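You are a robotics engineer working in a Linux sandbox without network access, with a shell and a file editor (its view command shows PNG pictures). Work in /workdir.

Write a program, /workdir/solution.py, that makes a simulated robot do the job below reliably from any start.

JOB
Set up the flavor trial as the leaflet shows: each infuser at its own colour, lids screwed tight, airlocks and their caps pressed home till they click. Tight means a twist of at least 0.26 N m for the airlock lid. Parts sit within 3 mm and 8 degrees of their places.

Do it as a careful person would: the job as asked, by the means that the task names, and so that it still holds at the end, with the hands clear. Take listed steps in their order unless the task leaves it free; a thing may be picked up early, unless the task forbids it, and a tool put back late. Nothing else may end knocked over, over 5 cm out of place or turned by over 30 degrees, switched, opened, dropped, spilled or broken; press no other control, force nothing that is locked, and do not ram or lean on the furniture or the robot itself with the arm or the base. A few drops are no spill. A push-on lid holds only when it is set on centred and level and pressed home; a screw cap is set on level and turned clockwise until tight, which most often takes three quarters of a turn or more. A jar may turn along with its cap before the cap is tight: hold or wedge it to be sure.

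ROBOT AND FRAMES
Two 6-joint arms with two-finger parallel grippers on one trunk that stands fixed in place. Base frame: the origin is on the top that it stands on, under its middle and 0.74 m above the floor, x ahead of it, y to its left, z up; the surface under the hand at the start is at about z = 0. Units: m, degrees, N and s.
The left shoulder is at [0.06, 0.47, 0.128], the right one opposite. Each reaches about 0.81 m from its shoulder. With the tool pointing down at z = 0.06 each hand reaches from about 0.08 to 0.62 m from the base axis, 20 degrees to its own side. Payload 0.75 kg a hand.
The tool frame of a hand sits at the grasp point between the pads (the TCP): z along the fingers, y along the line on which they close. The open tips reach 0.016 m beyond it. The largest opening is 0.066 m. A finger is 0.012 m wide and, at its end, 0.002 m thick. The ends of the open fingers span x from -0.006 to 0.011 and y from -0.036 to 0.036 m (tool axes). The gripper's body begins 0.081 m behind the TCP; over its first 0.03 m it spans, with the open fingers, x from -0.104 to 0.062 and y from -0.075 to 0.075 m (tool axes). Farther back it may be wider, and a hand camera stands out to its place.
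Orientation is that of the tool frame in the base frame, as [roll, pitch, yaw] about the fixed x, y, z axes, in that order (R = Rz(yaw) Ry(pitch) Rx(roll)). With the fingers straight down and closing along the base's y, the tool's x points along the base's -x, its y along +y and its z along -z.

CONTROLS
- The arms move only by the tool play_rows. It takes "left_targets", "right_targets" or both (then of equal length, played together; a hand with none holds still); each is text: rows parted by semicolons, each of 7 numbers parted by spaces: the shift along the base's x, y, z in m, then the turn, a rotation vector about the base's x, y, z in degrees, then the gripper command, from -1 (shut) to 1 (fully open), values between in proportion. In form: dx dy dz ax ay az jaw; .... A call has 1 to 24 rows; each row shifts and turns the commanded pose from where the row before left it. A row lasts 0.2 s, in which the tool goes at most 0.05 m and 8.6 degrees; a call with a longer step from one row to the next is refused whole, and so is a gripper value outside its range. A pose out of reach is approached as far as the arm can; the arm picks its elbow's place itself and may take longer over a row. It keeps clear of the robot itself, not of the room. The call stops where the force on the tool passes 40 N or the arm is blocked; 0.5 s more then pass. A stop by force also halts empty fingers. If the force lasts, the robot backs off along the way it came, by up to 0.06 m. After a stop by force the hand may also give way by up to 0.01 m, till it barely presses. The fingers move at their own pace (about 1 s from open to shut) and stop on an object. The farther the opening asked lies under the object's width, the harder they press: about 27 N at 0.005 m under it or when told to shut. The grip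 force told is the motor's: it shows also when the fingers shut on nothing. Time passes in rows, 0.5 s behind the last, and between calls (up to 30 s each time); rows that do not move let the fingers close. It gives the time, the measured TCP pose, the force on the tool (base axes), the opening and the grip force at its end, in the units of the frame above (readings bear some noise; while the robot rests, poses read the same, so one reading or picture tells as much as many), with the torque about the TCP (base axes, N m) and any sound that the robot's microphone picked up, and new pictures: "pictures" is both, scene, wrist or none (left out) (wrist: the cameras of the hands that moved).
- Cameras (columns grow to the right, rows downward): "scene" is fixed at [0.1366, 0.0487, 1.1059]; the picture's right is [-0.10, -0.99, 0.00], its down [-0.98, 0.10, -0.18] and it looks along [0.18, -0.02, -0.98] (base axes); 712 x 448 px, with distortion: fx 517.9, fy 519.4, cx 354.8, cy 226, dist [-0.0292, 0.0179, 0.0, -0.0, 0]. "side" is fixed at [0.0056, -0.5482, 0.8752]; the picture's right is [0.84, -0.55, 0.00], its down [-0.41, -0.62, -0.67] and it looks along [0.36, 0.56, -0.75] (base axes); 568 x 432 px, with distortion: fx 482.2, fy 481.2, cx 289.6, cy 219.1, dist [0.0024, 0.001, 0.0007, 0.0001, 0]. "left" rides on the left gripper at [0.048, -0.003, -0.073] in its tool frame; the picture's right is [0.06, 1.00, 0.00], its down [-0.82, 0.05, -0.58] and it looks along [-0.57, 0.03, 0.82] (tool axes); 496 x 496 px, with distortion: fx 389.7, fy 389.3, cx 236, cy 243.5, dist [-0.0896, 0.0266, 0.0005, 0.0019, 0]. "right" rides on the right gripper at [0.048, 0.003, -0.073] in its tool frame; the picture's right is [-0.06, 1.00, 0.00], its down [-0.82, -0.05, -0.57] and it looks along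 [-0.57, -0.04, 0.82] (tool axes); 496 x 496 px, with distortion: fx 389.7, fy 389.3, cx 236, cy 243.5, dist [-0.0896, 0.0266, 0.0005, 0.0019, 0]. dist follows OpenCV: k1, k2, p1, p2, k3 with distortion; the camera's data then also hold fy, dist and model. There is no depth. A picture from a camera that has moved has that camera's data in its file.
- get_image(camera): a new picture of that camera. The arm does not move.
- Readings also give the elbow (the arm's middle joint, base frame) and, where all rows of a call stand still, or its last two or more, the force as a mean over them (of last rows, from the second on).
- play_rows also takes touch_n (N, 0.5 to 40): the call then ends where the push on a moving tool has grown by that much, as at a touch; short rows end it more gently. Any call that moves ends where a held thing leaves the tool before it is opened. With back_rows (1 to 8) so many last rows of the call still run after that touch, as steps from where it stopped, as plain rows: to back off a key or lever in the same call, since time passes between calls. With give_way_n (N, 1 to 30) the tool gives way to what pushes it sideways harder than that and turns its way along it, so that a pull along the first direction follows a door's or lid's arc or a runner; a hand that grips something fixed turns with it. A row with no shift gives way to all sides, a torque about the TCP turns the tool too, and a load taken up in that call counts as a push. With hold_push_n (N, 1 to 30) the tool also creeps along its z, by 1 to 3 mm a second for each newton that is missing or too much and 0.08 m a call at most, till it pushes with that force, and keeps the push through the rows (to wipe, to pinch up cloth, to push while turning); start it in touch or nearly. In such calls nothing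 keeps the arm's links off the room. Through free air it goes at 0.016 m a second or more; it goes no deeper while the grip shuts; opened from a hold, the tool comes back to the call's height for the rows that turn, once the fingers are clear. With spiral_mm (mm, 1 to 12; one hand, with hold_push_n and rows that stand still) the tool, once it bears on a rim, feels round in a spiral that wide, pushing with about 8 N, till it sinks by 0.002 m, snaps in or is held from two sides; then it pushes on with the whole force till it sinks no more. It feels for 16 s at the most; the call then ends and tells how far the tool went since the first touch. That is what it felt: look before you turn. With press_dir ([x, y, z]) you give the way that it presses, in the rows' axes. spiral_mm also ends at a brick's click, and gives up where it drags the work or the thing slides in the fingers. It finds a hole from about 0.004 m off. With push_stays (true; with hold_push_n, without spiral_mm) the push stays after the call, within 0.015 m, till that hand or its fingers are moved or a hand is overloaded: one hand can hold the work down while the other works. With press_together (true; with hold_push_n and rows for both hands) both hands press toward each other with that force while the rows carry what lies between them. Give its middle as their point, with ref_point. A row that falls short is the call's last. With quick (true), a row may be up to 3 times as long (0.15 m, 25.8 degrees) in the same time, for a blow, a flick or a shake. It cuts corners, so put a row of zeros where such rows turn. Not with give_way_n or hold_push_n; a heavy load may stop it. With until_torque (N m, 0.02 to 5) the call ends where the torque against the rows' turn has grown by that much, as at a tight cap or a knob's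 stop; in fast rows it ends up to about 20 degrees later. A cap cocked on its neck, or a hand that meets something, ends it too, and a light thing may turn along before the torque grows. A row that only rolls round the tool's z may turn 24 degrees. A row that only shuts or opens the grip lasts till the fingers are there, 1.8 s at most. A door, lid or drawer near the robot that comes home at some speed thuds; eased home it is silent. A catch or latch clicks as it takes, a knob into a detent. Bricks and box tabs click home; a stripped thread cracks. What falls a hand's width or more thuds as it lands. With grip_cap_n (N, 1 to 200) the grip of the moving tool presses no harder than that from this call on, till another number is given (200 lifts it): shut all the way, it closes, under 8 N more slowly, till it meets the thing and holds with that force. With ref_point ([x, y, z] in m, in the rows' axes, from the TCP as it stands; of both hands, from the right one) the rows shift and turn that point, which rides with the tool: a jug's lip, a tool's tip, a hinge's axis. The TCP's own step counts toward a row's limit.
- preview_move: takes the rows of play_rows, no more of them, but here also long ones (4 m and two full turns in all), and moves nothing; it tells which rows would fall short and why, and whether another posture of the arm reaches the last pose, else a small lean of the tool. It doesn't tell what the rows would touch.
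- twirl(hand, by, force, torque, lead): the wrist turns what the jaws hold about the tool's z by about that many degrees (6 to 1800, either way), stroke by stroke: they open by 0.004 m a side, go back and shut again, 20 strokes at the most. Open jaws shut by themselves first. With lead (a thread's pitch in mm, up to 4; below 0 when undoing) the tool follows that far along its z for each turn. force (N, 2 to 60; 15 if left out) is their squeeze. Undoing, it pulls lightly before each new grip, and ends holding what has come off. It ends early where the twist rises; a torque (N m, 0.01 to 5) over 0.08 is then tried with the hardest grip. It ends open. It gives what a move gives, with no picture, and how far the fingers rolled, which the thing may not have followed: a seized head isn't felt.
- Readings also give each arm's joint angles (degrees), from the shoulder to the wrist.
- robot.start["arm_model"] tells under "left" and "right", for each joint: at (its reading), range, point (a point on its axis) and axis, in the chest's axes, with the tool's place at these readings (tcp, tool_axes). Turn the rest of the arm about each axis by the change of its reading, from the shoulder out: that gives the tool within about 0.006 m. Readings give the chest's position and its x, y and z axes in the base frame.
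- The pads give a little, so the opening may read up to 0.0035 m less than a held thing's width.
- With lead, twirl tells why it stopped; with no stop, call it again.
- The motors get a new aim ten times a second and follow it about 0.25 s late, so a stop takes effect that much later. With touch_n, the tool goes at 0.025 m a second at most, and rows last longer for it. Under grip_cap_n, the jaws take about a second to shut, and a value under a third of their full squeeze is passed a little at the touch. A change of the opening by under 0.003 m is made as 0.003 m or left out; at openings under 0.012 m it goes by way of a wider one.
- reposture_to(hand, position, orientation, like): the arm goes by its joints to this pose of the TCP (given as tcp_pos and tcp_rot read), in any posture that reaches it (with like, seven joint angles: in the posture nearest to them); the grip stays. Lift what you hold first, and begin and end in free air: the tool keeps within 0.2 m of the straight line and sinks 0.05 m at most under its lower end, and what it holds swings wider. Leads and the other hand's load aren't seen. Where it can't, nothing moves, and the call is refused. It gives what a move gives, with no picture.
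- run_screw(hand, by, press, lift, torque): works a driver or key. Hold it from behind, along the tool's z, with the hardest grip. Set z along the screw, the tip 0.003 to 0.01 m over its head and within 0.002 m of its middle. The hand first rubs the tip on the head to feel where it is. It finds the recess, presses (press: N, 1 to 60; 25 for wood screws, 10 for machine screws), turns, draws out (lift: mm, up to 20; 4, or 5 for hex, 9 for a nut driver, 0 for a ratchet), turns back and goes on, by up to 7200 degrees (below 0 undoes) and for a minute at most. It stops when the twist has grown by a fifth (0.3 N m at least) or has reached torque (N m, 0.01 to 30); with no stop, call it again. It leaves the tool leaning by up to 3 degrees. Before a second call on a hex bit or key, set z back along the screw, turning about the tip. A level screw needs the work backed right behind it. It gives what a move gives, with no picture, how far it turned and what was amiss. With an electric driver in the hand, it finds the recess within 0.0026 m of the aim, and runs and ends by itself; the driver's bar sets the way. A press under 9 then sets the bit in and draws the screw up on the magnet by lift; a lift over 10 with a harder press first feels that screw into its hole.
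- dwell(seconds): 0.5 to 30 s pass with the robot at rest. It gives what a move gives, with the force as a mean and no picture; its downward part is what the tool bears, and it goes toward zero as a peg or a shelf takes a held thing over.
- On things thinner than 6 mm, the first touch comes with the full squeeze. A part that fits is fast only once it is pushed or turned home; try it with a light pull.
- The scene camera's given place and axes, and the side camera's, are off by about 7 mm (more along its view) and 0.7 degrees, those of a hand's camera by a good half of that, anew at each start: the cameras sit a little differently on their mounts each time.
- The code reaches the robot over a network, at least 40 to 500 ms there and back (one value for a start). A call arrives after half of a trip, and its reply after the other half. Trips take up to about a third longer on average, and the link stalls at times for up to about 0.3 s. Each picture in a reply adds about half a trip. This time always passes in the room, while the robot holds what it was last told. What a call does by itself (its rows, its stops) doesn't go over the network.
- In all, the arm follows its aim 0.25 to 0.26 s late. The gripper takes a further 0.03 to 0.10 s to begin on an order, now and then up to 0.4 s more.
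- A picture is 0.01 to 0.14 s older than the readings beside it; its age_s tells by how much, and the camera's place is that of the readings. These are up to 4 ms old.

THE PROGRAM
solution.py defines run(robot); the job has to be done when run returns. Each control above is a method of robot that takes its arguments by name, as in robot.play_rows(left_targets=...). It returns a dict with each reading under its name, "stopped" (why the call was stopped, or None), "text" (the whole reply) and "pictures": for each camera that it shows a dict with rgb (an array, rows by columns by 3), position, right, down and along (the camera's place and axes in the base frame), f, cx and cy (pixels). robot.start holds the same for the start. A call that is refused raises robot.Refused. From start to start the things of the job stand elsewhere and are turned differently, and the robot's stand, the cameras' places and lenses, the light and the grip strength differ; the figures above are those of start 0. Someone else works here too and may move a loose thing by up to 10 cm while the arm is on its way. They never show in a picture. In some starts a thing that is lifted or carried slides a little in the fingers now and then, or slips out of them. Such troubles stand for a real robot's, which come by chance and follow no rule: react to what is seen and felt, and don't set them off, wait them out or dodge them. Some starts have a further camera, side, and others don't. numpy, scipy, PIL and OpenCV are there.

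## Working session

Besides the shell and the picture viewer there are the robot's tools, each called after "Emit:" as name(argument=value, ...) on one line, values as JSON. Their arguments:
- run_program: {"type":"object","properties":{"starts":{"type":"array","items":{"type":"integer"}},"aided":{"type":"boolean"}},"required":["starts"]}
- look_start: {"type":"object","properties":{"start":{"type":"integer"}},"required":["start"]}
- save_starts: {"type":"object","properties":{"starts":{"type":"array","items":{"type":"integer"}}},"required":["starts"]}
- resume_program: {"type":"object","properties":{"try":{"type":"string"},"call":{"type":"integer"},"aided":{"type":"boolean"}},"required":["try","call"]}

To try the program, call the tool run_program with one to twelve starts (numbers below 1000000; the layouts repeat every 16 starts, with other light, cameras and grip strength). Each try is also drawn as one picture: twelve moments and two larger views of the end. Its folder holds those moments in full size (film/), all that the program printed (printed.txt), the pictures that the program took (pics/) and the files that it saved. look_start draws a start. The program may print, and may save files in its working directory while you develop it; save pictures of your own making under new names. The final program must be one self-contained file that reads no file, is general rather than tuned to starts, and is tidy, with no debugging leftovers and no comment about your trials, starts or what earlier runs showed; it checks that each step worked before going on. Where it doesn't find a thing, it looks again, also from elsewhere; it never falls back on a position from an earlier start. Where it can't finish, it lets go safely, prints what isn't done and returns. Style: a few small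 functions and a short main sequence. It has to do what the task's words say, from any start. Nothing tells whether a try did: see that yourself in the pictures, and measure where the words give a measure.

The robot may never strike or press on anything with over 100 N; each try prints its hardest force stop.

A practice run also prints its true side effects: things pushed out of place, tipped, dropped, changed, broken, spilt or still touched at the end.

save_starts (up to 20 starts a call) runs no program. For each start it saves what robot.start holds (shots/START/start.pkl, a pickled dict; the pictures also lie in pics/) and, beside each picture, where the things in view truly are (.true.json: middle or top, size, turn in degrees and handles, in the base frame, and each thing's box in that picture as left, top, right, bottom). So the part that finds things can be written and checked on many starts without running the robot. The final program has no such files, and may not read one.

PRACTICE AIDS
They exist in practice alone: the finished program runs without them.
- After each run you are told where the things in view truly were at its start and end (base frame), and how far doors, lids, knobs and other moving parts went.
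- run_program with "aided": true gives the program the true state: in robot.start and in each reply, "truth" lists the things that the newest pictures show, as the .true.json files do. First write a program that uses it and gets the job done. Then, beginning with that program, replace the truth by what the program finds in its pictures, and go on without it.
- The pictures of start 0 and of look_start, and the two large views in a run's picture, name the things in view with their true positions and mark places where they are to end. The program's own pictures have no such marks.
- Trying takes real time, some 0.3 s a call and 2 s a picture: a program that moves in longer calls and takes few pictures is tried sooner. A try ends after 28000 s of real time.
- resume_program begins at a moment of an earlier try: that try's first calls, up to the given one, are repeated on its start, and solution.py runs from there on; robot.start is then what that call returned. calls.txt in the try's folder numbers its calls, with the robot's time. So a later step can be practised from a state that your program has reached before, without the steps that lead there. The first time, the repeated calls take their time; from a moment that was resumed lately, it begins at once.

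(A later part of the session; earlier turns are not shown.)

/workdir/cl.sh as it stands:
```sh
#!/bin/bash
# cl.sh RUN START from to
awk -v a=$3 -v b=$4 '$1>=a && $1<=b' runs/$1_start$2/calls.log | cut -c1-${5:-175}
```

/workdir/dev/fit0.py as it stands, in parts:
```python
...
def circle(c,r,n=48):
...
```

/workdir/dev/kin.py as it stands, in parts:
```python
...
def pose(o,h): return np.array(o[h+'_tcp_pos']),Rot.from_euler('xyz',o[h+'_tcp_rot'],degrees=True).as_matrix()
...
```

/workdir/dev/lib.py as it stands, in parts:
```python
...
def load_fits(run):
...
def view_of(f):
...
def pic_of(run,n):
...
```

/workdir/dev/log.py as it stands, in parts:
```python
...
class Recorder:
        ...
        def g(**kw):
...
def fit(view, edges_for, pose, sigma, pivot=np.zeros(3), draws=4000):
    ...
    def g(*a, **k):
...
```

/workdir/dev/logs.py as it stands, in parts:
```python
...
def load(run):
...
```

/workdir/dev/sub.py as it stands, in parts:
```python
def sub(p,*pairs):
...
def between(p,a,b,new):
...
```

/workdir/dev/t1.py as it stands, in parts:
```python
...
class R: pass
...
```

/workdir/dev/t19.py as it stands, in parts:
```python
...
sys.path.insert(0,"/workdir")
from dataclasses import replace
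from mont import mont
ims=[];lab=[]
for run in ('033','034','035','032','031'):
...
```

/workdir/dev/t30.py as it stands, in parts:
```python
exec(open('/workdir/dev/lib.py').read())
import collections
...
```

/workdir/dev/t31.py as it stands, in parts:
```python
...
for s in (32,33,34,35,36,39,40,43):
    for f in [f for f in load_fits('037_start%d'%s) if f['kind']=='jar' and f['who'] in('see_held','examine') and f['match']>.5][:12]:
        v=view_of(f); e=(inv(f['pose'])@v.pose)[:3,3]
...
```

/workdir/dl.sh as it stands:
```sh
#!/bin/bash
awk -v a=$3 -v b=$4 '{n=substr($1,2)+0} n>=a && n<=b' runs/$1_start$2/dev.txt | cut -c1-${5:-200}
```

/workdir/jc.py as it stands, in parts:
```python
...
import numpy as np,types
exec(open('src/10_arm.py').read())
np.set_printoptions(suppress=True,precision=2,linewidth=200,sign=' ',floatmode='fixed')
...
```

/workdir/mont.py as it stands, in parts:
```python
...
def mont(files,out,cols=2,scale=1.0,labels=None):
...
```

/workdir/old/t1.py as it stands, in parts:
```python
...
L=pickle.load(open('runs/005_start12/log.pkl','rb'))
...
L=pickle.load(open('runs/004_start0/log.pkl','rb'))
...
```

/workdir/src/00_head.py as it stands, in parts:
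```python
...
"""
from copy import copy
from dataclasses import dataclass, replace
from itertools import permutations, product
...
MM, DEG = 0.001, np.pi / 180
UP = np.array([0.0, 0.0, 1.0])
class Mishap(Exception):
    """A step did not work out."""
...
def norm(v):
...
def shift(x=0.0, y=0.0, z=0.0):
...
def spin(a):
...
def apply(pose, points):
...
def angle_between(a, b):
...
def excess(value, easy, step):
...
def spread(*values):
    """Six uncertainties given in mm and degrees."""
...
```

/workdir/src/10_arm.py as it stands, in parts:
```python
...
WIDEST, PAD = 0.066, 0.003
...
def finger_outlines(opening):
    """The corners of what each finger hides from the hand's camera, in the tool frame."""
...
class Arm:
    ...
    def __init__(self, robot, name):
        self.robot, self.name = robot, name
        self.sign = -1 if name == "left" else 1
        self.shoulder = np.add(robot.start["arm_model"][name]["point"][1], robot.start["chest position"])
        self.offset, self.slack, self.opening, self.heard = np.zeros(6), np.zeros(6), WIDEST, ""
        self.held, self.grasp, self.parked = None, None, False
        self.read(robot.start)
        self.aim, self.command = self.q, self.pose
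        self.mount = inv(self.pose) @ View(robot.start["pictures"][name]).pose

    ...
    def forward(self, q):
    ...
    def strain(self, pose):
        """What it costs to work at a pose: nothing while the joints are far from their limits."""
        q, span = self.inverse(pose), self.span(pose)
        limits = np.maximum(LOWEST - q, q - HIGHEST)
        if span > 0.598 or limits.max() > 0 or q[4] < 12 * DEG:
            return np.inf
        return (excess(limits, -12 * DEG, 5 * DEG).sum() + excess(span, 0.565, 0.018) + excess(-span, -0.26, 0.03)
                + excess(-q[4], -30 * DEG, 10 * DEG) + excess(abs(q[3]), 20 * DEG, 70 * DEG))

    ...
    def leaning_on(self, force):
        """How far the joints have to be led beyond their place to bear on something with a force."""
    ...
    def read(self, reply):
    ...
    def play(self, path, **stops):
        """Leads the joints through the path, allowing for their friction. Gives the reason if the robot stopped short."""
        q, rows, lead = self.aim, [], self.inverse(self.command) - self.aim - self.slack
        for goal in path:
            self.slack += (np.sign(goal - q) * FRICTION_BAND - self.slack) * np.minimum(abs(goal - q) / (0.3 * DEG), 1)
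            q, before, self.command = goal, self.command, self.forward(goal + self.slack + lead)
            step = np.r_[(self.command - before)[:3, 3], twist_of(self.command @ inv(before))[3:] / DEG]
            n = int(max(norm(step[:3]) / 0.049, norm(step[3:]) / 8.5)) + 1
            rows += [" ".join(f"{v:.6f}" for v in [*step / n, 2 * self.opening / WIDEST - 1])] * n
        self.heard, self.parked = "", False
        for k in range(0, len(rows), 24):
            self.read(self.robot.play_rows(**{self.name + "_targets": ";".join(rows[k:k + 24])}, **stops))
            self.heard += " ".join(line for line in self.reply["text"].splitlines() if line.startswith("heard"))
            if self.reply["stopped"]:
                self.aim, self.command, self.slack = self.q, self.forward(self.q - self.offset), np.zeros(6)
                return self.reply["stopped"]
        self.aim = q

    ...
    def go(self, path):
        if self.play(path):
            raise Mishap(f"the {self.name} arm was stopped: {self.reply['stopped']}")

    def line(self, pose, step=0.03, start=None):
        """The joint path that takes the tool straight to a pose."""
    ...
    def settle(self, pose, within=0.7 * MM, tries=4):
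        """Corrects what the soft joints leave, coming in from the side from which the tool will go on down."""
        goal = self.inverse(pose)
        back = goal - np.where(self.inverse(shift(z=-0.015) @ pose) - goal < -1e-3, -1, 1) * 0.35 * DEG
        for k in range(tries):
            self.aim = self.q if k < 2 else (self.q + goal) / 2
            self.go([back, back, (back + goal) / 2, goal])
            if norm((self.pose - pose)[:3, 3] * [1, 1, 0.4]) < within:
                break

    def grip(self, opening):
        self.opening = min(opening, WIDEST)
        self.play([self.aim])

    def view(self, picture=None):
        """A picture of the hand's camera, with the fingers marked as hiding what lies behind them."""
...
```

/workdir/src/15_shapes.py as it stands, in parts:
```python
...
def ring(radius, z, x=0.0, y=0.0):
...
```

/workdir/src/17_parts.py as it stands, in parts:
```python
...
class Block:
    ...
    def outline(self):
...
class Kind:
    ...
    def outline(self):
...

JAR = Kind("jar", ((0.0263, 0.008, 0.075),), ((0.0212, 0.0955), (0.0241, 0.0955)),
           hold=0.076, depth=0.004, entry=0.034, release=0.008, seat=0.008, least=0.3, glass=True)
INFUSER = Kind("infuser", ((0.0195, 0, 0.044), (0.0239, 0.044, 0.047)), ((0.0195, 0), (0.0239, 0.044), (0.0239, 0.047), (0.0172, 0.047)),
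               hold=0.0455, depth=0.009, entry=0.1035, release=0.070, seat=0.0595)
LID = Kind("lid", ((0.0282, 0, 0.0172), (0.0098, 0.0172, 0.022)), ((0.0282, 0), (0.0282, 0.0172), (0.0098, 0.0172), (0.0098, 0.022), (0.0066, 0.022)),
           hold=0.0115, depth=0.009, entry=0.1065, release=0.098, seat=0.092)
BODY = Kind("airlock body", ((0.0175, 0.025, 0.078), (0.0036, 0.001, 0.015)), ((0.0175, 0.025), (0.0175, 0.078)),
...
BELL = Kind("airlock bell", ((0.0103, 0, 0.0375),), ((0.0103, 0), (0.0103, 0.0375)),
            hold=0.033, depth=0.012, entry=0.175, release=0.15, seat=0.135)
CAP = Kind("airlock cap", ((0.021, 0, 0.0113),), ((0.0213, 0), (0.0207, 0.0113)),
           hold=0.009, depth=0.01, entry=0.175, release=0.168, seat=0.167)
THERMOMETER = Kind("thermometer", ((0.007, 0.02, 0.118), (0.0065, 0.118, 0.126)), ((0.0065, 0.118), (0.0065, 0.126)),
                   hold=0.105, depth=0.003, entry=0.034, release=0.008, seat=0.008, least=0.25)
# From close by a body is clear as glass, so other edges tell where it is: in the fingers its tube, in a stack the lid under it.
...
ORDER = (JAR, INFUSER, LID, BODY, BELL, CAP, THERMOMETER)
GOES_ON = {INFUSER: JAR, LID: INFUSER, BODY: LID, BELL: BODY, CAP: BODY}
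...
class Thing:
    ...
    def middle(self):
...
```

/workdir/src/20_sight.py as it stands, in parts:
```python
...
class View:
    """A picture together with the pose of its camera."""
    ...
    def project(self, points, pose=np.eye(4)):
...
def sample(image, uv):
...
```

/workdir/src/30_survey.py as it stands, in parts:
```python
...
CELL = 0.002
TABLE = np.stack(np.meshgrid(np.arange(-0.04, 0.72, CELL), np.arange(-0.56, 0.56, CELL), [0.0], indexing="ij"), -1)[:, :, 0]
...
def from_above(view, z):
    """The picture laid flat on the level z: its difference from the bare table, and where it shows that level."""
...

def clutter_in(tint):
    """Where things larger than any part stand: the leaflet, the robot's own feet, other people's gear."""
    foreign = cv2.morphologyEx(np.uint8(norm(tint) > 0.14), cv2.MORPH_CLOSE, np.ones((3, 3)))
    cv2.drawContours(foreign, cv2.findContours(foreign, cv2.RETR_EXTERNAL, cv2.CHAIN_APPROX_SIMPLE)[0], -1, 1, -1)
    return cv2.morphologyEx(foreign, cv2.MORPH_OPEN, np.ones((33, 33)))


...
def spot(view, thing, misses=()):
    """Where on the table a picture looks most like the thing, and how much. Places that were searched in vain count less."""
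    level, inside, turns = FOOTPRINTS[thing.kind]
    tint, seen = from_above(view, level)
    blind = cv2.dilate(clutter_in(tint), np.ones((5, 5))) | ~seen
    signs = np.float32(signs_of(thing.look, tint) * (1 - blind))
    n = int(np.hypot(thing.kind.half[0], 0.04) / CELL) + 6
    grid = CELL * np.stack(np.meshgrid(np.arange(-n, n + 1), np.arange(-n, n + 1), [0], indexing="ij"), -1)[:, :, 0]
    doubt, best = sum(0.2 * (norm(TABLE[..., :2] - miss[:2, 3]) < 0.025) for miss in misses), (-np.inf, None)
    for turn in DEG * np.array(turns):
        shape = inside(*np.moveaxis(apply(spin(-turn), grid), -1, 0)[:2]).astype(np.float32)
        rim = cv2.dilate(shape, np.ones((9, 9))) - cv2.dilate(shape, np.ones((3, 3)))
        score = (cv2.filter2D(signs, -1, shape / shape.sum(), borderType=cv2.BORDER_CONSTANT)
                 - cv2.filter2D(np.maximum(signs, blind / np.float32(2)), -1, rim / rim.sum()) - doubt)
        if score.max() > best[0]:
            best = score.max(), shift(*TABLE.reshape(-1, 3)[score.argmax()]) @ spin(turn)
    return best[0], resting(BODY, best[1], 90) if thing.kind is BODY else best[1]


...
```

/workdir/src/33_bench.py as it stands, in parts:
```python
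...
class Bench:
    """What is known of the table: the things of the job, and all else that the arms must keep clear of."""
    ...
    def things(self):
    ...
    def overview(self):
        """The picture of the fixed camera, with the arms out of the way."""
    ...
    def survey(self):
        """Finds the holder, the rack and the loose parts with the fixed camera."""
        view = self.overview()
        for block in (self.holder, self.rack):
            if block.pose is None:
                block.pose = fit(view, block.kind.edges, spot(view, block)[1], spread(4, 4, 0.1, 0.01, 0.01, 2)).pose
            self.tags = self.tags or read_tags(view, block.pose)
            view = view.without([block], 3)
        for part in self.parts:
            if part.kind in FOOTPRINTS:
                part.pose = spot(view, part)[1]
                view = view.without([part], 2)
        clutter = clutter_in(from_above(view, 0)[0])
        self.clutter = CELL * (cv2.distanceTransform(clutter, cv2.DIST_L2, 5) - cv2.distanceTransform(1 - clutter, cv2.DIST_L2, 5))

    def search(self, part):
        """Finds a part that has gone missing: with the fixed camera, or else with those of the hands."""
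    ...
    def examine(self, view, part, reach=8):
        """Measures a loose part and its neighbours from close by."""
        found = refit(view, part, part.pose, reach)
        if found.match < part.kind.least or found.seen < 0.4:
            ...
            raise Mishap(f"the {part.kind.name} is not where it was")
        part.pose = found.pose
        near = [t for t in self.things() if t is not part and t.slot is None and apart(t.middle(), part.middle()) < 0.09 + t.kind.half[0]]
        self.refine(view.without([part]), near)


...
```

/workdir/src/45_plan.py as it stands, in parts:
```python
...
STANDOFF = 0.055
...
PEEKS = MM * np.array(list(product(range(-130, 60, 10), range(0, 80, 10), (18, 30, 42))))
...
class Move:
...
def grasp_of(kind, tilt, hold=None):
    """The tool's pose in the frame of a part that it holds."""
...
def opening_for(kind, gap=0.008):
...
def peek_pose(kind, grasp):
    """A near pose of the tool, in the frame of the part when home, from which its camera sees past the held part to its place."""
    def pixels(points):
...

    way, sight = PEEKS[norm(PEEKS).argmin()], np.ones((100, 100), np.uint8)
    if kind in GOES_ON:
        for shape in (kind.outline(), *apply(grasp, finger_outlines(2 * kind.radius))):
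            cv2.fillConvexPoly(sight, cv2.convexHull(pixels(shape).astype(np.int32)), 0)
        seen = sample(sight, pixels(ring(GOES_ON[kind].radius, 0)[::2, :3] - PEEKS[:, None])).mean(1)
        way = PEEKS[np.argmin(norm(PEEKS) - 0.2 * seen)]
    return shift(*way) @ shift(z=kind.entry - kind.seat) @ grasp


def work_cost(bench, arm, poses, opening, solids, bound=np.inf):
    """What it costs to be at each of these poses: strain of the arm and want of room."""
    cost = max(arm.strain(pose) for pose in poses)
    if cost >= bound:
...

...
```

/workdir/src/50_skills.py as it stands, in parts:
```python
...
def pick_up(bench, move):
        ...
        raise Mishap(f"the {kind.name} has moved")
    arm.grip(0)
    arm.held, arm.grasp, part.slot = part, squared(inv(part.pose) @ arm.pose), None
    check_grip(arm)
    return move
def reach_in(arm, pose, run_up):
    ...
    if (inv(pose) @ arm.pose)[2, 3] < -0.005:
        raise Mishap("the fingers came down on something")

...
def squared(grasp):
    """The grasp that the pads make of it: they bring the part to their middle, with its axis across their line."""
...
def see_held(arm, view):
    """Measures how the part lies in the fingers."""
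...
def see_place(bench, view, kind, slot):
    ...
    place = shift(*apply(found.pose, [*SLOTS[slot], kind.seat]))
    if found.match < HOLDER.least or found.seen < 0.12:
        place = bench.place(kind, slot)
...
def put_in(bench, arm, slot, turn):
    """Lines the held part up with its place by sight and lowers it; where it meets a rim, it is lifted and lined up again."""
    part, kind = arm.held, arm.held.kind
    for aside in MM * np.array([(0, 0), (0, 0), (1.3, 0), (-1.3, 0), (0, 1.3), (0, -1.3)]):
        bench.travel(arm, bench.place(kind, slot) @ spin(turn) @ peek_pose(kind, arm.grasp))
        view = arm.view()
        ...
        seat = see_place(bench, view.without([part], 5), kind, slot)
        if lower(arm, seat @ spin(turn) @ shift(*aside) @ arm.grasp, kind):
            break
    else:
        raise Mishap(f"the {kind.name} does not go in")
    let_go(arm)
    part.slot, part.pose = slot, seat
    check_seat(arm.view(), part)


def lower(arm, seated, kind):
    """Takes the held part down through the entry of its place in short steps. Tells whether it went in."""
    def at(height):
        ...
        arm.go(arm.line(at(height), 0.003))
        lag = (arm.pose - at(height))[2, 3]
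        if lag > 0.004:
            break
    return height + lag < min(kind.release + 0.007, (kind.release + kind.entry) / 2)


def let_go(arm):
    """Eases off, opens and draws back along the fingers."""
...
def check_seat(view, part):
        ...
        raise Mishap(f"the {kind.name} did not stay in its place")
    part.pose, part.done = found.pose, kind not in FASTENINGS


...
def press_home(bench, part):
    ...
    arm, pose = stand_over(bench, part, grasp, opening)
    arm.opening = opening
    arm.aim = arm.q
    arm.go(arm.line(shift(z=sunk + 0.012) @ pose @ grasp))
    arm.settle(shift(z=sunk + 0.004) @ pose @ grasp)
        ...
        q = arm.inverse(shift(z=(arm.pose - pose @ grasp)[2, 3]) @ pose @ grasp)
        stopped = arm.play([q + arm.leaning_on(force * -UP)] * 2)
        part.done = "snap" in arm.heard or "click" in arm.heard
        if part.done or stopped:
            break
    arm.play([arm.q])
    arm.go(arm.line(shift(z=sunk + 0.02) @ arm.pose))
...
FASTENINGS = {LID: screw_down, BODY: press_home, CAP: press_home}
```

```bash
cd /workdir && ./dl.sh 037 40 556 600 200; ./cl.sh 037 40 563 575; echo; grep -n "left the tool" runs/03[67]_start*/dev.txt | cut -c1-120; ./cl.sh 037 32 $(grep -m1 "left the tool" runs/037_start32/dev.txt | sed 's/\[\([0-9]*\)\].*/\1/' | awk '{print $1-4, $1+2}')
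```

```text
[556] === advance jar t 762
[556] pick_up jar left slot 2 tilt -24 head -70 open 66 cost 2.7 turn 70 at [160.  180.   47.8]
[560]   fit examine jar 0.63/1.00 moved [ -4.5 -10.2  -1.1] tilt 0.0 | err [ 2.5 -1.2 -1.4] tilt 0
[566] reach_in -> [ 0.1 -0.1  0.3] F [ 1.5 -1.8  2.7] Mz -0.01 w 66.1 g 0
[567]   fit examine jar 0.67/0.87 moved [ 0.4 -0.5  1.4] tilt 0.0 | err [ 2.9 -1.7  0.1] tilt 0
[568] pick_up -> jar left slot 2 tilt -24 head -70 open 66 cost 2.0 turn 70 at [155.9 169.3  48.1] F [ 1.3 -2.3  5.4] Mz -0.01 w 50.7 g 26 grasp off [2.6 0.  1.6]
[569]    STOPPED stopped in row 6 (left hand): the held thing left the tool; the commanded pose is now the measured one
[569] !!! MISHAP the left arm was stopped: stopped in row 6 (left hand): the held thing left the tool; the commanded pose is now the measured one
[569] === free_hands
[572] === advance jar t 786
[580]   fit <genexpr> jar 0.70/0.85 moved [2.9 0.8 7.2] tilt 0.1 | err [ 2.9 -2.2 -1.1] tilt 0
[580]   fit examine jar 0.73/1.00 moved [-0.2  1.1  1.4] tilt 0.1 | err [ 2.6 -1.1  0.3] tilt 0
[580]   fit refine holder 0.64/0.81 moved [ 0.9 -3.4  0.8] tilt 0.0 | err [ 1.9 -3.6  0.8] tilt 0
[580] pick_up jar left slot 2 tilt -24 head -70 open 66 cost 2.7 turn 160 at [154.6 167.9  48.3]
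[583]   fit examine jar 0.66/1.00 moved [-0.5  0.5 -0.2] tilt 0.1 | err [ 2.1 -0.5  0.2] tilt 0
[588] reach_in -> [-0.2 -1.  -0.2] F [ 0.6 -0.1  2.1] Mz -0.05 w 66.1 g 0
[589]   fit examine jar 0.67/0.90 moved [ 0.3 -0.8 -0.2] tilt 0.1 | err [ 2.4 -1.3  0. ] tilt 0
[590] pick_up -> jar left slot 2 tilt -24 head -70 open 66 cost 2.0 turn 160 at [154.4 167.7  48. ] F [ 2.2 -2.7  4.9] Mz -0.10 w 50.7 g 26 grasp off [2.1 0.  3.3]
[593]   fit see_held jar 0.65/0.69 moved [-2.5  0.9 -0.8] tilt 4.4 | err [-4.2  0.3 -1.6] tilt 0
[593]   fit see_place holder 0.55/0.11 moved [-2.   2.8 -0.9] tilt 0.0 | err [-0.1 -0.8 -0.1] tilt 0
[593] !!! MISHAP the holder is not where it was
[593] === free_hands
[593] set_down jar
[597]   fit see_held jar 0.74/0.70 moved [-1.7  0.6 -3.3] tilt 2.3 | err [-5.4  2.2  2.7] tilt 6
563 l settle<reach_in [156.2 157.1 114.5] F [ 1.1 -1.5  3.8] w 66.1 jar[153, 171, 48]/0/-85
564 l settle<reach_in [158.7 157.2 115.3] F [1.7 0.  3. ] w 66.1 jar[153, 171, 48]/0/-85
565 l settle<reach_in [158.6 155.5 114.9] F [ 0.7 -1.1  2.2] w 66.1 jar[153, 171, 48]/0/-85
566 l reach_in<pick_up [152.1 169.8  81.6] F [ 1.5 -1.8  2.7] w 66.1 jar[153, 171, 48]/0/-85
568 l grip<pick_up [151.8 170.2  81.3] F [ 1.3 -2.3  5.4] w 50.7 jar[153, 171, 48]/0/-85
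569 l travel<put_in [151.5 167.4 215. ] F [ 0.7 -2.6  0.9] w 0.0 jar[152, 169, 48]/0/-85
570 l let_go<free_hands [151.5 167.4 214.9] F [ 0.5 -3.8  1.7] w 0.0 jar[152, 169, 48]/0/-85
571 l grip<let_go [151.4 167.4 215. ] F [-0.2 -0.5  0.7] w 66.1 jar[152, 169, 48]/0/-85
572 l let_go<free_hands [160.9 146.7 262.3] F [-5.5  9.7 -6.2] w 66.1 jar[152, 169, 48]/0/-85
573 l park<overview [161.  146.9 275.2] F [-5.  10.8 -6.6] w 66.1 jar[152, 169, 48]/0/-85
574 l park<overview [ 75.  255.8 280.3] F [ 2.7 -6.2  3.9] w 66.1
575 l anchor<park [239.6 644.5 322.6] F [-0.2 -0.9 -4.9] w 66.1

runs/037_start32/dev.txt:114:[247]    STOPPED stopped in row 5 (left hand): the held thing left the tool; the commanded 
runs/037_start32/dev.txt:115:[247] !!! MISHAP the left arm was stopped: stopped in row 5 (left hand): the held thing lef
runs/037_start40/dev.txt:217:[569]    STOPPED stopped in row 6 (left hand): the held thing left the tool; the commanded 
runs/037_start40/dev.txt:218:[569] !!! MISHAP the left arm was stopped: stopped in row 6 (left hand): the held thing lef
243 l settle<reach_in [350.7 316.4  66.6] F [0.7 0.3 3.9] w 64.0 inf[343, 323, 24]/0/-74
244 l reach_in<pick_up [347.6 317.9  53.3] F [2.1 0.3 4.3] w 64.0 inf[343, 323, 24]/0/-74
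246 l grip<pick_up [347.2 318.5  52.6] F [-0.1  1.3  4.3] w 46.0 inf[343, 323, 24]/0/-74
247 l travel<put_in [346.5 318.1 173.4] F [ 0.6  0.9 -0.7] w 0.0
248 l let_go<free_hands [346.5 318.1 173.4] F [ 1.6 -0.4  0.4] w 0.0
249 l grip<let_go [345.8 318.1 173.5] F [-3.2  2.1 -1.3] w 63.6
```

```bash
cd /workdir && cat dev/x3.py dev/sub.py; grep -v "fit\|reach_in\|twist" runs/038_start43/dev.txt | cut -c1-170 | head -40
```

```text
def run(robot):
    robot = Recorder(robot); bench = Bench(robot); prepare(bench); _D.bench = None
    arm = bench.arms[1]; arm.read(robot.start); arm.opening = 0; arm.held = None
    arm.command = arm.forward(arm.q - arm.offset); arm.slack[:] = 0; arm.aim = arm.q
    home = arm.pose.copy(); rng = np.random.default_rng(1); at = home[:3, 3].copy()
    def jar():
        t = _true('infuser', at - [0, 0, .04]); return np.array(t['centre']) * 1000, t['tilt'], _true('holder', at)['centre']
    def state(): c, t, h = jar(); return '%s/%s y%.1f F%s' % (c, t, (c - c0) @ arm.pose[:3, 1], np.array(arm.reply['right_ft_force']))
    def stuck(): return jar()[1] >= 2
    def free():
        z0 = arm.pose[2, 3]
        for k in range(1, 7):
            if not stuck(): return True
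            arm.go(arm.line(shift(z=z0 - .003 * k - arm.forward(arm.aim)[2, 3]) @ arm.forward(arm.aim), .003)); say('     down', 3 * k, 'z %.1f' % (arm.pose[2, 3] * 1000), state())
        return not stuck()
    c0 = np.array([283., -82, 83]); arm.grip(WIDEST); say('first open', state()); free(); arm.anchor()
    c0 = jar()[0]; say('c0', c0)
    for k in range(60):
        F = [200, 20, 12][k % 3]; z = [.119, .114, .107][k // 3 % 3]; off = rng.uniform(-.002, .002, 2); head = -40 * DEG + rng.uniform(-.5, .5)
        p = shift(at[0] + off[0], at[1] + off[1], z) @ leaning(head) @ shift(-PAD)
        arm.aim = arm.q; arm.go(arm.line(p, .004)); arm.opening = 0; arm.play([arm.aim], grip_cap_n=F); w = arm.width; g = arm.reply['right_gripper_force']
        d = (-1) ** k * 25 * DEG
        arm.go([np.r_[(arm.aim + arm.leaning_on(5 * -UP))[:5], r] for r in np.linspace(arm.aim[5], arm.aim[5] + d, 5)[1:]])
        w2 = arm.width; arm.play([arm.q]); arm.grip(WIDEST)
        say('trial', k, 'F', F, 'z %.1f' % (arm.pose[2, 3] * 1000), 'w %.1f %.1f g %.0f' % (w * 1000, w2 * 1000, g), state(), 'STUCK' if stuck() else '')
        if not free(): say('not freed'); break
def sub(p,*pairs):
    p='/workdir/'+p; s=open(p).read()
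    for a,b in zip(pairs[::2],pairs[1::2]):
        assert s.count(a)==1,(p,a,s.count(a)); s=s.replace(a,b)
    open(p,'w').write(s)
def between(p,a,b,new):
    p='/workdir/'+p; s=open(p).read(); i=s.index(a); j=s.index(b,i+1) if b else len(s); open(p,'w').write(s[:i]+new+s[j:])
[415] first open [285. -79.  84.]/3 y3.6 F[ 3.1  5.7 -0.7]
[416]      down 3 z 115.2 [284. -82.  83.]/0 y0.6 F[3.2 4.  2.1]
[417] c0 [284. -82.  83.]
[422] trial 0 F 200 z 115.2 w 55.4 55.4 g 33 [284. -82.  83.]/0 y0.0 F[-2.8 -2.3  2.4] 
[427] trial 1 F 20 z 114.2 w 54.7 54.7 g 18 [283. -82.  83.]/0 y-0.3 F[ 0.7 -0.5  0.2] 
[432] trial 2 F 12 z 115.4 w 56.2 56.2 g 10 [283. -82.  83.]/0 y-0.9 F[-1.5 -2.   0. ] 
[437] trial 3 F 200 z 113.1 w 55.4 55.4 g 33 [283. -82.  83.]/0 y-0.2 F[-0.8 -2.3 -3.2] 
[442] trial 4 F 20 z 111.5 w 55.1 55.1 g 20 [283. -82.  83.]/0 y-1.0 F[1.8 3.6 0.7] 
[447] trial 5 F 12 z 109.8 w 54.7 54.7 g 10 [283. -83.  83.]/0 y-1.3 F[-2.9 -4.2 -0.4] 
[452] trial 6 F 200 z 101.1 w 53.3 53.3 g 33 [281. -84.  83.]/0 y-3.6 F[-2.2 -3.3 -1. ] 
[457] trial 7 F 20 z 102.3 w 54.4 54.4 g 15 [282. -83.  83.]/0 y-0.6 F[2.4 4.7 1. ] 
[462] trial 8 F 12 z 99.7 w 54.0 53.6 g 10 [283. -82.  83.]/0 y-0.9 F[-3.4 -4.8 -0.2] 
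[467] trial 9 F 200 z 114.7 w 55.1 54.7 g 33 [282. -82.  83.]/0 y0.4 F[0.2 1.1 1.1] 
[472] trial 10 F 20 z 114.7 w 55.8 55.8 g 17 [282. -82.  83.]/0 y-1.7 F[0.4 0.7 1. ] 
[477] trial 11 F 12 z 115.4 w 55.1 54.7 g 10 [282. -82.  83.]/0 y0.3 F[0.7 1.1 0.6] 
[482] trial 12 F 200 z 106.4 w 54.4 54.4 g 33 [281. -82.  83.]/0 y-2.8 F[1.2 0.8 0.5] 
[487] trial 13 F 20 z 111.6 w 54.7 54.4 g 17 [282. -82.  83.]/0 y0.2 F[ 2.3  3.7 -1. ] 
[492] trial 14 F 12 z 111.0 w 54.7 54.7 g 10 [282. -83.  83.]/0 y-2.1 F[-2.4 -2.8 -0.8] 
[497] trial 15 F 200 z 105.7 w 55.1 55.1 g 33 [281. -83.  83.]/0 y-1.1 F[-2.3 -5.1 -2. ] 
[502] trial 16 F 20 z 104.5 w 55.4 55.4 g 17 [281. -83.  83.]/0 y-3.0 F[-2.9 -4.  -1.4] 
[507] trial 17 F 12 z 96.8 w 55.4 51.8 g 10 [281. -84.  83.]/0 y-1.9 F[-0.4 -1.4 -0.2] 
[512] trial 18 F 200 z 113.1 w 55.1 55.1 g 33 [281. -84.  83.]/0 y-3.5 F[0.7 0.8 0. ] 
[517] trial 19 F 20 z 114.6 w 55.4 55.4 g 17 [282. -84.  83.]/0 y-2.5 F[0.4 0.6 0.1] 
[522] trial 20 F 12 z 110.3 w 55.8 55.8 g 10 [282. -84.  83.]/0 y-2.8 F[-0.9 -1.2 -0.7] 
[527] trial 21 F 200 z 110.2 w 54.4 54.4 g 33 [282. -84.  83.]/0 y-2.7 F[ 0.6 -0.5  0.3] 
[532] trial 22 F 20 z 109.3 w 54.7 54.7 g 19 [281. -84.  83.]/0 y-3.6 F[-3.  -4.4 -1.9] 
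[537] trial 23 F 12 z 107.4 w 55.8 55.8 g 10 [282. -84.  83.]/0 y-2.5 F[1.4 0.8 0.3] 
[542] trial 24 F 200 z 101.7 w 54.0 54.0 g 33 [279. -85.  84.]/2 y-5.8 F[-2.3 -4.6 -2.1] STUCK
[543]      down 3 z 94.4 [282. -83.  83.]/0 y-2.2 F[0.8 0.6 2.4]
[548] trial 25 F 20 z 106.1 w 55.4 55.4 g 19 [283. -83.  83.]/0 y-0.8 F[1.5 1.2 0.9] 
[553] trial 26 F 12 z 103.7 w 55.4 55.4 g 10 [282. -83.  83.]/0 y-2.2 F[0.9 2.  0.5] 
[558] trial 27 F 200 z 118.0 w 54.7 54.7 g 32 [282. -83.  83.]/0 y-1.9 F[-1.1 -1.6  0.3] 
[563] trial 28 F 20 z 117.9 w 55.4 55.4 g 19 [282. -82.  83.]/0 y-1.4 F[ 0.2  0.8 -0.3] 
[568] trial 29 F 12 z 117.4 w 54.7 54.7 g 10 [282. -83.  83.]/0 y-1.8 F[-2.8 -4.5 -1.3] 
[573] trial 30 F 200 z 113.3 w 55.1 55.1 g 33 [282. -82.  83.]/0 y-1.9 F[ 3.2  4.3 -0.9] 
[578] trial 31 F 20 z 113.0 w 55.4 55.4 g 19 [282. -83.  83.]/0 y-1.6 F[-2.5 -4.8 -0.8] 
[583] trial 32 F 12 z 115.7 w 55.1 54.7 g 10 [282. -83.  83.]/0 y-2.2 F[-0.6 -0.3 -1.5] 
[588] trial 33 F 200 z 103.7 w 54.7 54.7 g 33 [283. -83.  83.]/0 y-1.3 F[ 0.2 -0.3 -0.5] 
[593] trial 34 F 20 z 105.2 w 54.4 54.4 g 17 [282. -83.  83.]/0 y-2.1 F[-2.  -0.9 -2.5] 
[598] trial 35 F 12 z 101.7 w 54.4 54.0 g 10 [282. -83.  83.]/0 y-1.9 F[1.1 0.8 1.1] 
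```

```bash
cd /workdir && cat > /tmp/p1.py <<'EOF'
exec(open('/workdir/dev/sub.py').read())
sub('src/10_arm.py',
'''        self.offset, self.slack, self.opening, self.heard = np.zeros(6), np.zeros(6), WIDEST, ""
        self.held, self.grasp, self.parked = None, None, False
''','''        self.offset, self.slack, self.opening, self.bumps = np.zeros(6), np.zeros(6), WIDEST, []
        self.held, self.grasp, self.parked, self.clicked = None, None, False, False
''',
'''        """What it costs to work at a pose: nothing while the joints are far from their limits."""''',
'''        """What it costs to work at a pose: nothing while the joints are far from their limits and the hand has met nothing there."""''',
'''        return (excess(limits, -12 * DEG, 5 * DEG).sum() + excess(span, 0.565, 0.018) + excess(-span, -0.26, 0.03)
''','''        bumps = sum(norm((bump - pose)[:3, 3]) < 0.03 and angle_between(bump, pose) < 25 * DEG for bump in self.bumps)
        return (8 * bumps + excess(limits, -12 * DEG, 5 * DEG).sum() + excess(span, 0.565, 0.018) + excess(-span, -0.26, 0.03)
''',
'''        self.heard, self.parked = "", False
''','''        self.parked = False
''',
'''            self.heard += " ".join(line for line in self.reply["text"].splitlines() if line.startswith("heard"))
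''','''            self.clicked |= bool(re.search("^heard.*(snap|click)", self.reply["text"], re.M))
''',
'''        if self.play(path):
            raise Mishap(f"the {self.name} arm was stopped: {self.reply['stopped']}")
''','''        stopped = self.play(path)
        if stopped and "left the tool" in stopped:
            raise Mishap(f"a part slipped out of the {self.name} hand")
        if stopped:
            self.blocked()

    def blocked(self):
        self.bumps.append(self.pose)
        raise Mishap(f"the {self.name} hand has met something")
''',
'''            if norm((self.pose - pose)[:3, 3] * [1, 1, 0.4]) < within:
                break

    def grip(self, opening):
        self.opening = min(opening, WIDEST)
        self.play([self.aim])
''','''            miss = norm((self.pose - pose)[:3, 3] * [1, 1, 0.4])
            if miss < within:
                break
            if k and miss > 0.006:
                self.blocked()

    def grip(self, opening, force=20):
        self.opening = min(opening, WIDEST)
        self.play([self.aim], grip_cap_n=force)
''')
sub('src/00_head.py','from copy import copy\n','import re\nfrom copy import copy\n')
sub('src/17_parts.py',
'''((0.0212, 0.0955), (0.0241, 0.0955)),
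           hold=0.076, depth=0.004,''','''((0.0212, 0.0955), (0.0241, 0.0955), (0.0243, 0.005)),
           hold=0.068, depth=0.005,''',
'hold=0.0455, depth=0.009, entry=0.1035, release=0.070,','hold=0.0455, depth=0.001, entry=0.1035, release=0.078,',
'hold=0.0115, depth=0.009,','hold=0.0095, depth=0.0085,',
'hold=0.033, depth=0.012, entry=0.175, release=0.15,','hold=0.028, depth=0.0105, entry=0.175, release=0.16,',
'hold=0.009, depth=0.01,','hold=0.0065, depth=0.0105,',
'hold=0.105, depth=0.003,','hold=0.1, depth=0.011,')
sub('src/30_survey.py',
'''def clutter_in(tint):
    """Where things larger than any part stand: the leaflet, the robot's own feet, other people's gear."""
''','''def clutter_in(tint, seen):
    """Where things larger than any part stand, or may stand: the leaflet, the robot's own feet, other people's gear."""
''',
'''    return cv2.morphologyEx(foreign, cv2.MORPH_OPEN, np.ones((33, 33)))
''','''    return cv2.morphologyEx(foreign | ~seen, cv2.MORPH_OPEN, np.ones((33, 33)))
''')
sub('src/50_skills.py',
'''        raise Mishap("the fingers came down on something")''','''        arm.blocked()''',
'''    part, kind = arm.held, arm.held.kind
    for aside in''','''    part, kind = arm.held, arm.held.kind
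    low_enough = min(kind.release + 0.008, 0.6 * kind.entry + 0.4 * kind.release)
    for aside in''',
'''        if lower(arm, seat @ spin(turn) @ shift(*aside) @ arm.grasp, kind):
            break
''','''        lower(arm, seat @ spin(turn) @ shift(*aside) @ arm.grasp, kind)
        see_held(arm, arm.view())
        if apply(inv(seat) @ part.pose, ring(kind.radius, kind.seat)[:, :3])[:, 2].max() < low_enough:
            break
''',
'''    let_go(arm)
    part.slot, part.pose = slot, seat
    check_seat(arm.view(), part)
''','''    part.slot, part.pose = slot, seat
    let_go(arm)
    check_seat(arm.view(), part)
    part.done = arm.clicked or kind not in FASTENINGS
''',
'''in short steps. Tells whether it went in."""''','''in short steps, till it is there or rests on something."""''',
'''    arm.aim = arm.q
    arm.go(arm.line(at(kind.entry + 0.012)))''','''    arm.aim, arm.clicked = arm.q, False
    arm.go(arm.line(at(kind.entry + 0.012)))''',
'''        lag = (arm.pose - at(height))[2, 3]
        if lag > 0.004:
            break
    return height + lag < min(kind.release + 0.007, (kind.release + kind.entry) / 2)
''','''        if (arm.pose - at(height))[2, 3] > 0.004:
            break
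''',
'''    arm.play([arm.q])
    arm.grip(opening_for(arm.held.kind))
    arm.held = None
    arm.go(arm.line(arm.pose @ shift(z=-STANDOFF)))
''','''    part, arm.held = arm.held, None
    arm.play([arm.q])
    arm.grip(opening_for(part.kind))
    if part.kind is LID and part.slot is not None:
        come_off_lid(arm)
    arm.go(arm.line(arm.pose @ shift(z=-STANDOFF)))


def come_off_lid(arm):
    """A lid may cling to one of the open pads and would be lifted with it. Sliding the fingers down a little frees it."""
    aside = 0
    for _ in range(4):
        arm.go(arm.line(shift(z=-0.003) @ arm.forward(arm.aim) @ shift(y=aside / 2)))
        found = fit(arm.view(), LID.edges, shift(z=0.003) @ arm.pose @ inv(squared(arm.grasp)), spread(2, 2.5, 3, 2, 2, 0.01))
        aside = apply(inv(arm.pose) @ found.pose, UP * LID.hold)[1]
        if abs(aside) < 0.0033:
            break
''',
'''    part.pose, part.done = found.pose, kind not in FASTENINGS
''','''    part.pose = found.pose
''',
'''        arm.grip(0)
        arm.held, arm.grasp = lid, grasp
''','''        arm.grip(0, 200 if finishing else 20)
        arm.held, arm.grasp = lid, grasp
''',
'''    arm.opening = opening
    arm.aim = arm.q
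''','''    arm.opening, arm.aim, arm.clicked = opening, arm.q, False
''',
'''        stopped = arm.play([q + arm.leaning_on(force * -UP)] * 2)
        part.done = "snap" in arm.heard or "click" in arm.heard
        if part.done or stopped:
            break
''','''        if arm.play([q + arm.leaning_on(force * -UP)] * 2) or arm.clicked:
            break
    part.done = arm.clicked
''')
sub('src/45_plan.py',
'''    way, sight = PEEKS[norm(PEEKS).argmin()], np.ones((100, 100), np.uint8)
    if kind in GOES_ON:
        for shape in (kind.outline(), *apply(grasp, finger_outlines(2 * kind.radius))):
            cv2.fillConvexPoly(sight, cv2.convexHull(pixels(shape).astype(np.int32)), 0)
        seen = sample(sight, pixels(ring(GOES_ON[kind].radius, 0)[::2, :3] - PEEKS[:, None])).mean(1)
        way = PEEKS[np.argmin(norm(PEEKS) - 0.2 * seen)]
    return shift(*way) @ shift(z=kind.entry - kind.seat) @ grasp
''','''    sight = np.ones((100, 100), np.uint8)
    for shape in (kind.outline(), *apply(grasp, finger_outlines(2 * kind.radius))):
        cv2.fillConvexPoly(sight, cv2.convexHull(pixels(shape).astype(np.int32)), 0)
    seen = sample(sight, pixels(ring(GOES_ON.get(kind, kind).radius, 0)[::2, :3] - PEEKS[:, None])).mean(1)
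    return shift(*PEEKS[np.argmin(norm(PEEKS) - 0.2 * seen)]) @ shift(z=kind.entry - kind.seat) @ grasp
''')
EOF
python3 /tmp/p1.py && cat > dev/t32.py <<'EOF'
exec(open('/workdir/dev/lib.py').read())
for k in ORDER:
    print(k.name,[(t,((peek_pose(k,grasp_of(k,t))-shift(z=k.entry-k.seat)@grasp_of(k,t))[:3,3]*1000).astype(int).tolist()) for t in (0,12,-12,-24,24,-42)])
base=((0.0212, 0.0955), (0.0241, 0.0955))
for name,rings in (('old',base),('floor',base+((.0243,.005),)),('both',base+((.0243,.005),(.0262,.001)))):
    J=replace(JAR,rings=rings); E={'head':[],'side':[],'examine':[]}
    for s in (32,33,34,35,36,39,40,43):
        for f in [f for f in load_fits('037_start%d'%s) if f['kind']=='jar' and f['who'] in('see_held','examine') and f['match']>.5 and f['truth']][:30]:
            v=view_of(f); g=fit(v,J.edges,f['prior'],f['sigma'],f['pivot']); e=(inv(g.pose)@v.pose)[:3,3]
            t=np.arccos(min(g.pose[2,2],1))/DEG
            E['examine' if f['who']=='examine' else 'head' if norm(e[:2])<.02 else 'side'].append([t-f['truth']['tilt'],g.match*100,norm(apply(g.pose,[0,0,.0478])-f['truth']['centre'])*1000])
    for k in E: a=np.array(E[k]); print(name,k,len(a),'tilt rms %.1f max %.1f'%(np.sqrt((a[:,0]**2).mean()),abs(a[:,0]).max()),'match',a[:,1].mean().round(),a[:,1].min().round(),'err',a[:,2].mean().round(1))
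EOF
python3 dev/t32.py
```

```text
jar [(0, [0, 70, 30]), (12, [-20, 70, 17]), (-12, [20, 70, 17]), (-24, [50, 70, 30]), (24, [-30, 70, 17]), (-42, [-60, 20, 17])]
infuser [(0, [0, 60, 42]), (12, [-10, 60, 30]), (-12, [20, 60, 30]), (-24, [40, 60, 30]), (24, [-30, 60, 42]), (-42, [-60, 0, 30])]
lid [(0, [-90, 10, 18]), (12, [-100, 40, 18]), (-12, [-70, 30, 18]), (-24, [-70, 0, 18]), (24, [-10, 50, 42]), (-42, [-60, 0, 42])]
airlock body [(0, [0, 50, 30]), (12, [-20, 60, 18]), (-12, [20, 50, 18]), (-24, [30, 60, 18]), (24, [-30, 60, 18]), (-42, [-50, 0, 18])]
airlock bell [(0, [10, 30, 17]), (12, [0, 30, 18]), (-12, [20, 20, 18]), (-24, [30, 10, 17]), (24, [0, 30, 18]), (-42, [-30, 0, 30])]
airlock cap [(0, [10, 40, 30]), (12, [10, 40, 18]), (-12, [20, 40, 18]), (-24, [-50, 0, 18]), (24, [0, 40, 18]), (-42, [-40, 10, 18])]
thermometer [(0, [10, 0, 17]), (12, [-10, 20, 18]), (-12, [10, 0, 18]), (-24, [20, 0, 17]), (24, [-30, 20, 17]), (-42, [-20, 0, 18])]
old head 29 tilt rms 3.1 max 5.7 match 66.0 62.0 err 4.2
old side 21 tilt rms 0.6 max 1.0 match 54.0 51.0 err 4.2
old examine 53 tilt rms 0.3 max 0.7 match 62.0 52.0 err 3.8
floor head 29 tilt rms 1.3 max 6.6 match 65.0 57.0 err 2.6
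floor side 21 tilt rms 0.5 max 0.8 match 47.0 41.0 err 4.2
floor examine 53 tilt rms 0.3 max 0.6 match 54.0 42.0 err 3.8
both head 29 tilt rms 1.6 max 5.7 match 53.0 48.0 err 3.7
both side 21 tilt rms 0.6 max 1.2 match 45.0 38.0 err 4.2
both examine 53 tilt rms 0.3 max 0.7 match 48.0 36.0 err 3.9
```

```bash
cd /workdir && cat > /tmp/p2.py <<'EOF'
exec(open('/workdir/dev/sub.py').read())
between('src/45_plan.py','    sight = np.ones((100, 100), np.uint8)','\n\ndef work_cost','''    way, sight = PEEKS[norm(PEEKS).argmin()], np.ones((100, 100), np.uint8)
    if kind in GOES_ON:
        for shape in (kind.outline(), *apply(grasp, finger_outlines(2 * kind.radius))):
            cv2.fillConvexPoly(sight, cv2.convexHull(pixels(shape).astype(np.int32)), 0)
        seen = sample(sight, pixels(ring(GOES_ON[kind].radius, 0)[::2, :3] - PEEKS[:, None])).mean(1)
        way = PEEKS[np.argmin(norm(PEEKS) - 0.2 * seen)]
    return shift(*way) @ shift(z=kind.entry - kind.seat) @ grasp
''')
sub('src/50_skills.py','found.seen < 0.12:','found.seen < 0.07:')
sub('src/30_survey.py','blind = cv2.dilate(clutter_in(tint), np.ones((5, 5))) | ~seen','blind = cv2.dilate(clutter_in(tint, seen), np.ones((5, 5))) | ~seen')
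sub('src/33_bench.py','''        view = self.overview()
        for block''','''        view = self.overview()
        seen = from_above(view, 0)[1]
        for block''','''        clutter = clutter_in(from_above(view, 0)[0])
        self.clutter = CELL * (cv2.distanceTransform(clutter, cv2.DIST_L2, 5) - cv2.distanceTransform(1 - clutter, cv2.DIST_L2, 5))
''','''        clutter = clutter_in(from_above(view, 0)[0], seen)
        inward, outward = (cv2.distanceTransform(np.uint8(area), cv2.DIST_L2, 5) for area in (clutter & seen, 1 - clutter))
        self.clutter = CELL * (inward - outward)
''')
EOF
python3 /tmp/p2.py; cat dev/t5.py dev/t1.py dev/data.py
```

```text
exec(open('/workdir/dev/t1.py').read())
D=parked(); ims=[]
for s in sorted(D):
    v0=v=View(D[s]['pics']['scene']); t0=time.time(); im=np.ascontiguousarray(sample(v.rgb,v.project(TABLE,shift(z=.02)))[::-1,::-1,::-1]); line=[]
    things=[Thing(HOLDER,'edges'),Thing(RACK,'brown')]+[Thing(k,l) for k,l in [(LID,'white')]*3+[(CAP,'red')]*3+[(INFUSER,h) for h in FLAVOURS]+[(BODY,'white')]*3+[(BELL,'blue')]*3+[(JAR,'dark line')]*3]
    sc={}
    for t in things:
        score,t.pose=spot(v,t); sc.setdefault(t.kind.name,[]).append(score)
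        if t.kind is HOLDER:
            f=fit(v,HOLDER.edges,t.pose,spread(4,4,.1,.01,.01,2)); t.pose=f.pose; line+=['%.2f'%f.match,''.join(h[0] for h in read_tags(v,t.pose))]
        if t.kind is RACK:
            f=fit(v,RACK.edges,t.pose,spread(3,2,.1,.01,.01,2)); t.pose=f.pose; line+=['R%.2f'%f.match]
            F=[fit(v0,THERMOMETER.edges,t.pose@shift(u,0,.003),spread(2,2,.5,1,1,.1),draws=500) for u in(-.0895,.0895)]; F.sort(key=lambda f:f.pose[1,3]); line+=['T%.2f/%.2f'%(F[0].match,F[1].match)]
        v=v.without([t],2)
    for k,x in sc.items():
        T=[t for t in D[s]['truth'] if k in t['name'] and (k=='holder')==('holder' in t['name'])]
        err=[min(norm(p.middle()[:2,3]-t['centre'][:2]) for p in things if p.kind.name==k) for t in T]
        line.append('%s %.2f%s'%(k.split()[-1][:3],min(x),' e%.0f'%(max(err)*1000) if err else ''))
    for t in things:
        j=lambda q:(int((TABLE[-1,-1,1]-q[1])/CELL),int((TABLE[-1,-1,0]-q[0])/CELL))
        cv2.putText(im,t.kind.name.split()[-1][:3],j(t.middle()[:3,3]),0,.4,(255,0,0),1)
        if t.kind is BODY: cv2.line(im,j(t.pose[:3,3]),j(t.middle()[:3,3]),(0,0,255))
    print(s,'  '.join(line),'t%.1f'%(time.time()-t0)); ims.append(im[20:,:])
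mont([ims[k] for k in (3,7,8,12)],'v/a.png',cols=2,scale=1)
import sys,time; sys.path.insert(0,'/workdir/dev'); sys.path.insert(0,'/workdir')
import glob
for f in sorted(glob.glob('/workdir/src/*.py')): exec(compile(open(f).read(),f,'exec'))
from data import *
from cam0 import Cam
from mont import mont
np.set_printoptions(suppress=True,precision=2,linewidth=200)
class R: pass
def draw(view,edges,pose,im=None,col=(0,255,255),S=1):
    if im is None: im=cv2.resize(view.rgb[...,::-1].copy(),None,fx=S,fy=S,interpolation=cv2.INTER_CUBIC)
    uv,n,seen=view.lay(edges,pose)
    for p,s in zip(uv,seen):
        if abs(p).max()<5000: cv2.circle(im,(int((p[0]+.5)*S),int((p[1]+.5)*S)),1,col if s else (128,128,128),-1)
    return im
def eye(view,pose): return (inv(pose)@view.pose)[:3,3]
def tpose(t): return shift(*t['centre'][:2],t['foot_top_z'][0])@spin(t['yaw']*DEG)
import pickle
OFF=pickle.load(open('/workdir/dev/offsets.pkl','rb'))
def true_arm(L,s,name):
    r=R(); r.start=L[0]; 
    if 'arm_model' not in L[0] or name not in L[0]['pictures']: r.start=load(f'/workdir/runs/009_start{s}')[0]
    a=Arm(r,name); x=OFF[s][name]; a.offset=x[:6]; a.mount=motion(x[6:],a.mount[:3,3])@a.mount; return a
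import glob, pickle, json, re, numpy as np, sys
sys.path.insert(0,'/workdir/dev')
from logs import load
def parked():
    out={}
    for d in sorted(glob.glob('/workdir/runs/009_start*')+glob.glob('/workdir/runs/025_start*')):
        L=load(d); s=int(re.search(r'start(\d+)',d).group(1))
        pics={}; truth=None
        for r in L[1:]:
            for k in ('scene','side'):
                if k in r['pictures'] and k not in pics: pics[k]=r['pictures'][k]; truth=truth or r.get('truth')
        out[s]=dict(pics=pics,truth=truth,log=L)
    return out
```

```bash
cd /workdir && cat > /tmp/p3.py <<'EOF'
exec(open('/workdir/dev/sub.py').read())
sub('src/30_survey.py','cv2.dilate(clutter_in(tint, seen), np.ones','cv2.dilate(clutter_in(tint), np.ones','def clutter_in(tint, seen):','def clutter_in(tint, unseen=0):','foreign | ~seen, cv2.MORPH_OPEN','foreign | unseen, cv2.MORPH_OPEN')
sub('src/33_bench.py','clutter_in(from_above(view, 0)[0], seen)','clutter_in(from_above(view, 0)[0], ~seen)')
EOF
python3 /tmp/p3.py; cat > dev/t33.py <<'EOF'
exec(open('/workdir/dev/t1.py').read()); exec(open('/workdir/dev/lib.py').read().split('def load_fits')[0].split('exec(')[0]); exec('def load_fits'+open('/workdir/dev/lib.py').read().split('def load_fits')[1])
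ims=[];L=[]
for s in (32,33,34,35,36,39,40,43):
    run='037_start%d'%s; F=load_fits(run); n=[f['n'] for f in F if f['who']=='survey'][0]
    r=R(); r.start=pickle.load(open('/workdir/shots/0/start.pkl','rb')); b=Bench(r); v=View(pic_of(run,n)); b.overview=lambda:v; b.survey()
    im=np.ascontiguousarray(sample(v.rgb,v.project(TABLE))[...,::-1]); im[abs(b.clutter)<.0021]=(im[abs(b.clutter)<.0021]*.5+np.array([127,0,127]))
    for p in b.things(): cv2.circle(im,tuple(((p.middle()[1::-1,3]-TABLE[0,0,1::-1])/CELL).astype(int)),4,(255,0,0),1)
    ims.append(im[::-1,::-1].copy()); L.append(str(s))
mont(ims,'v/a.png',cols=3,scale=.9,labels=L)
EOF
python3 dev/t33.py
```

```text
(no output)
```

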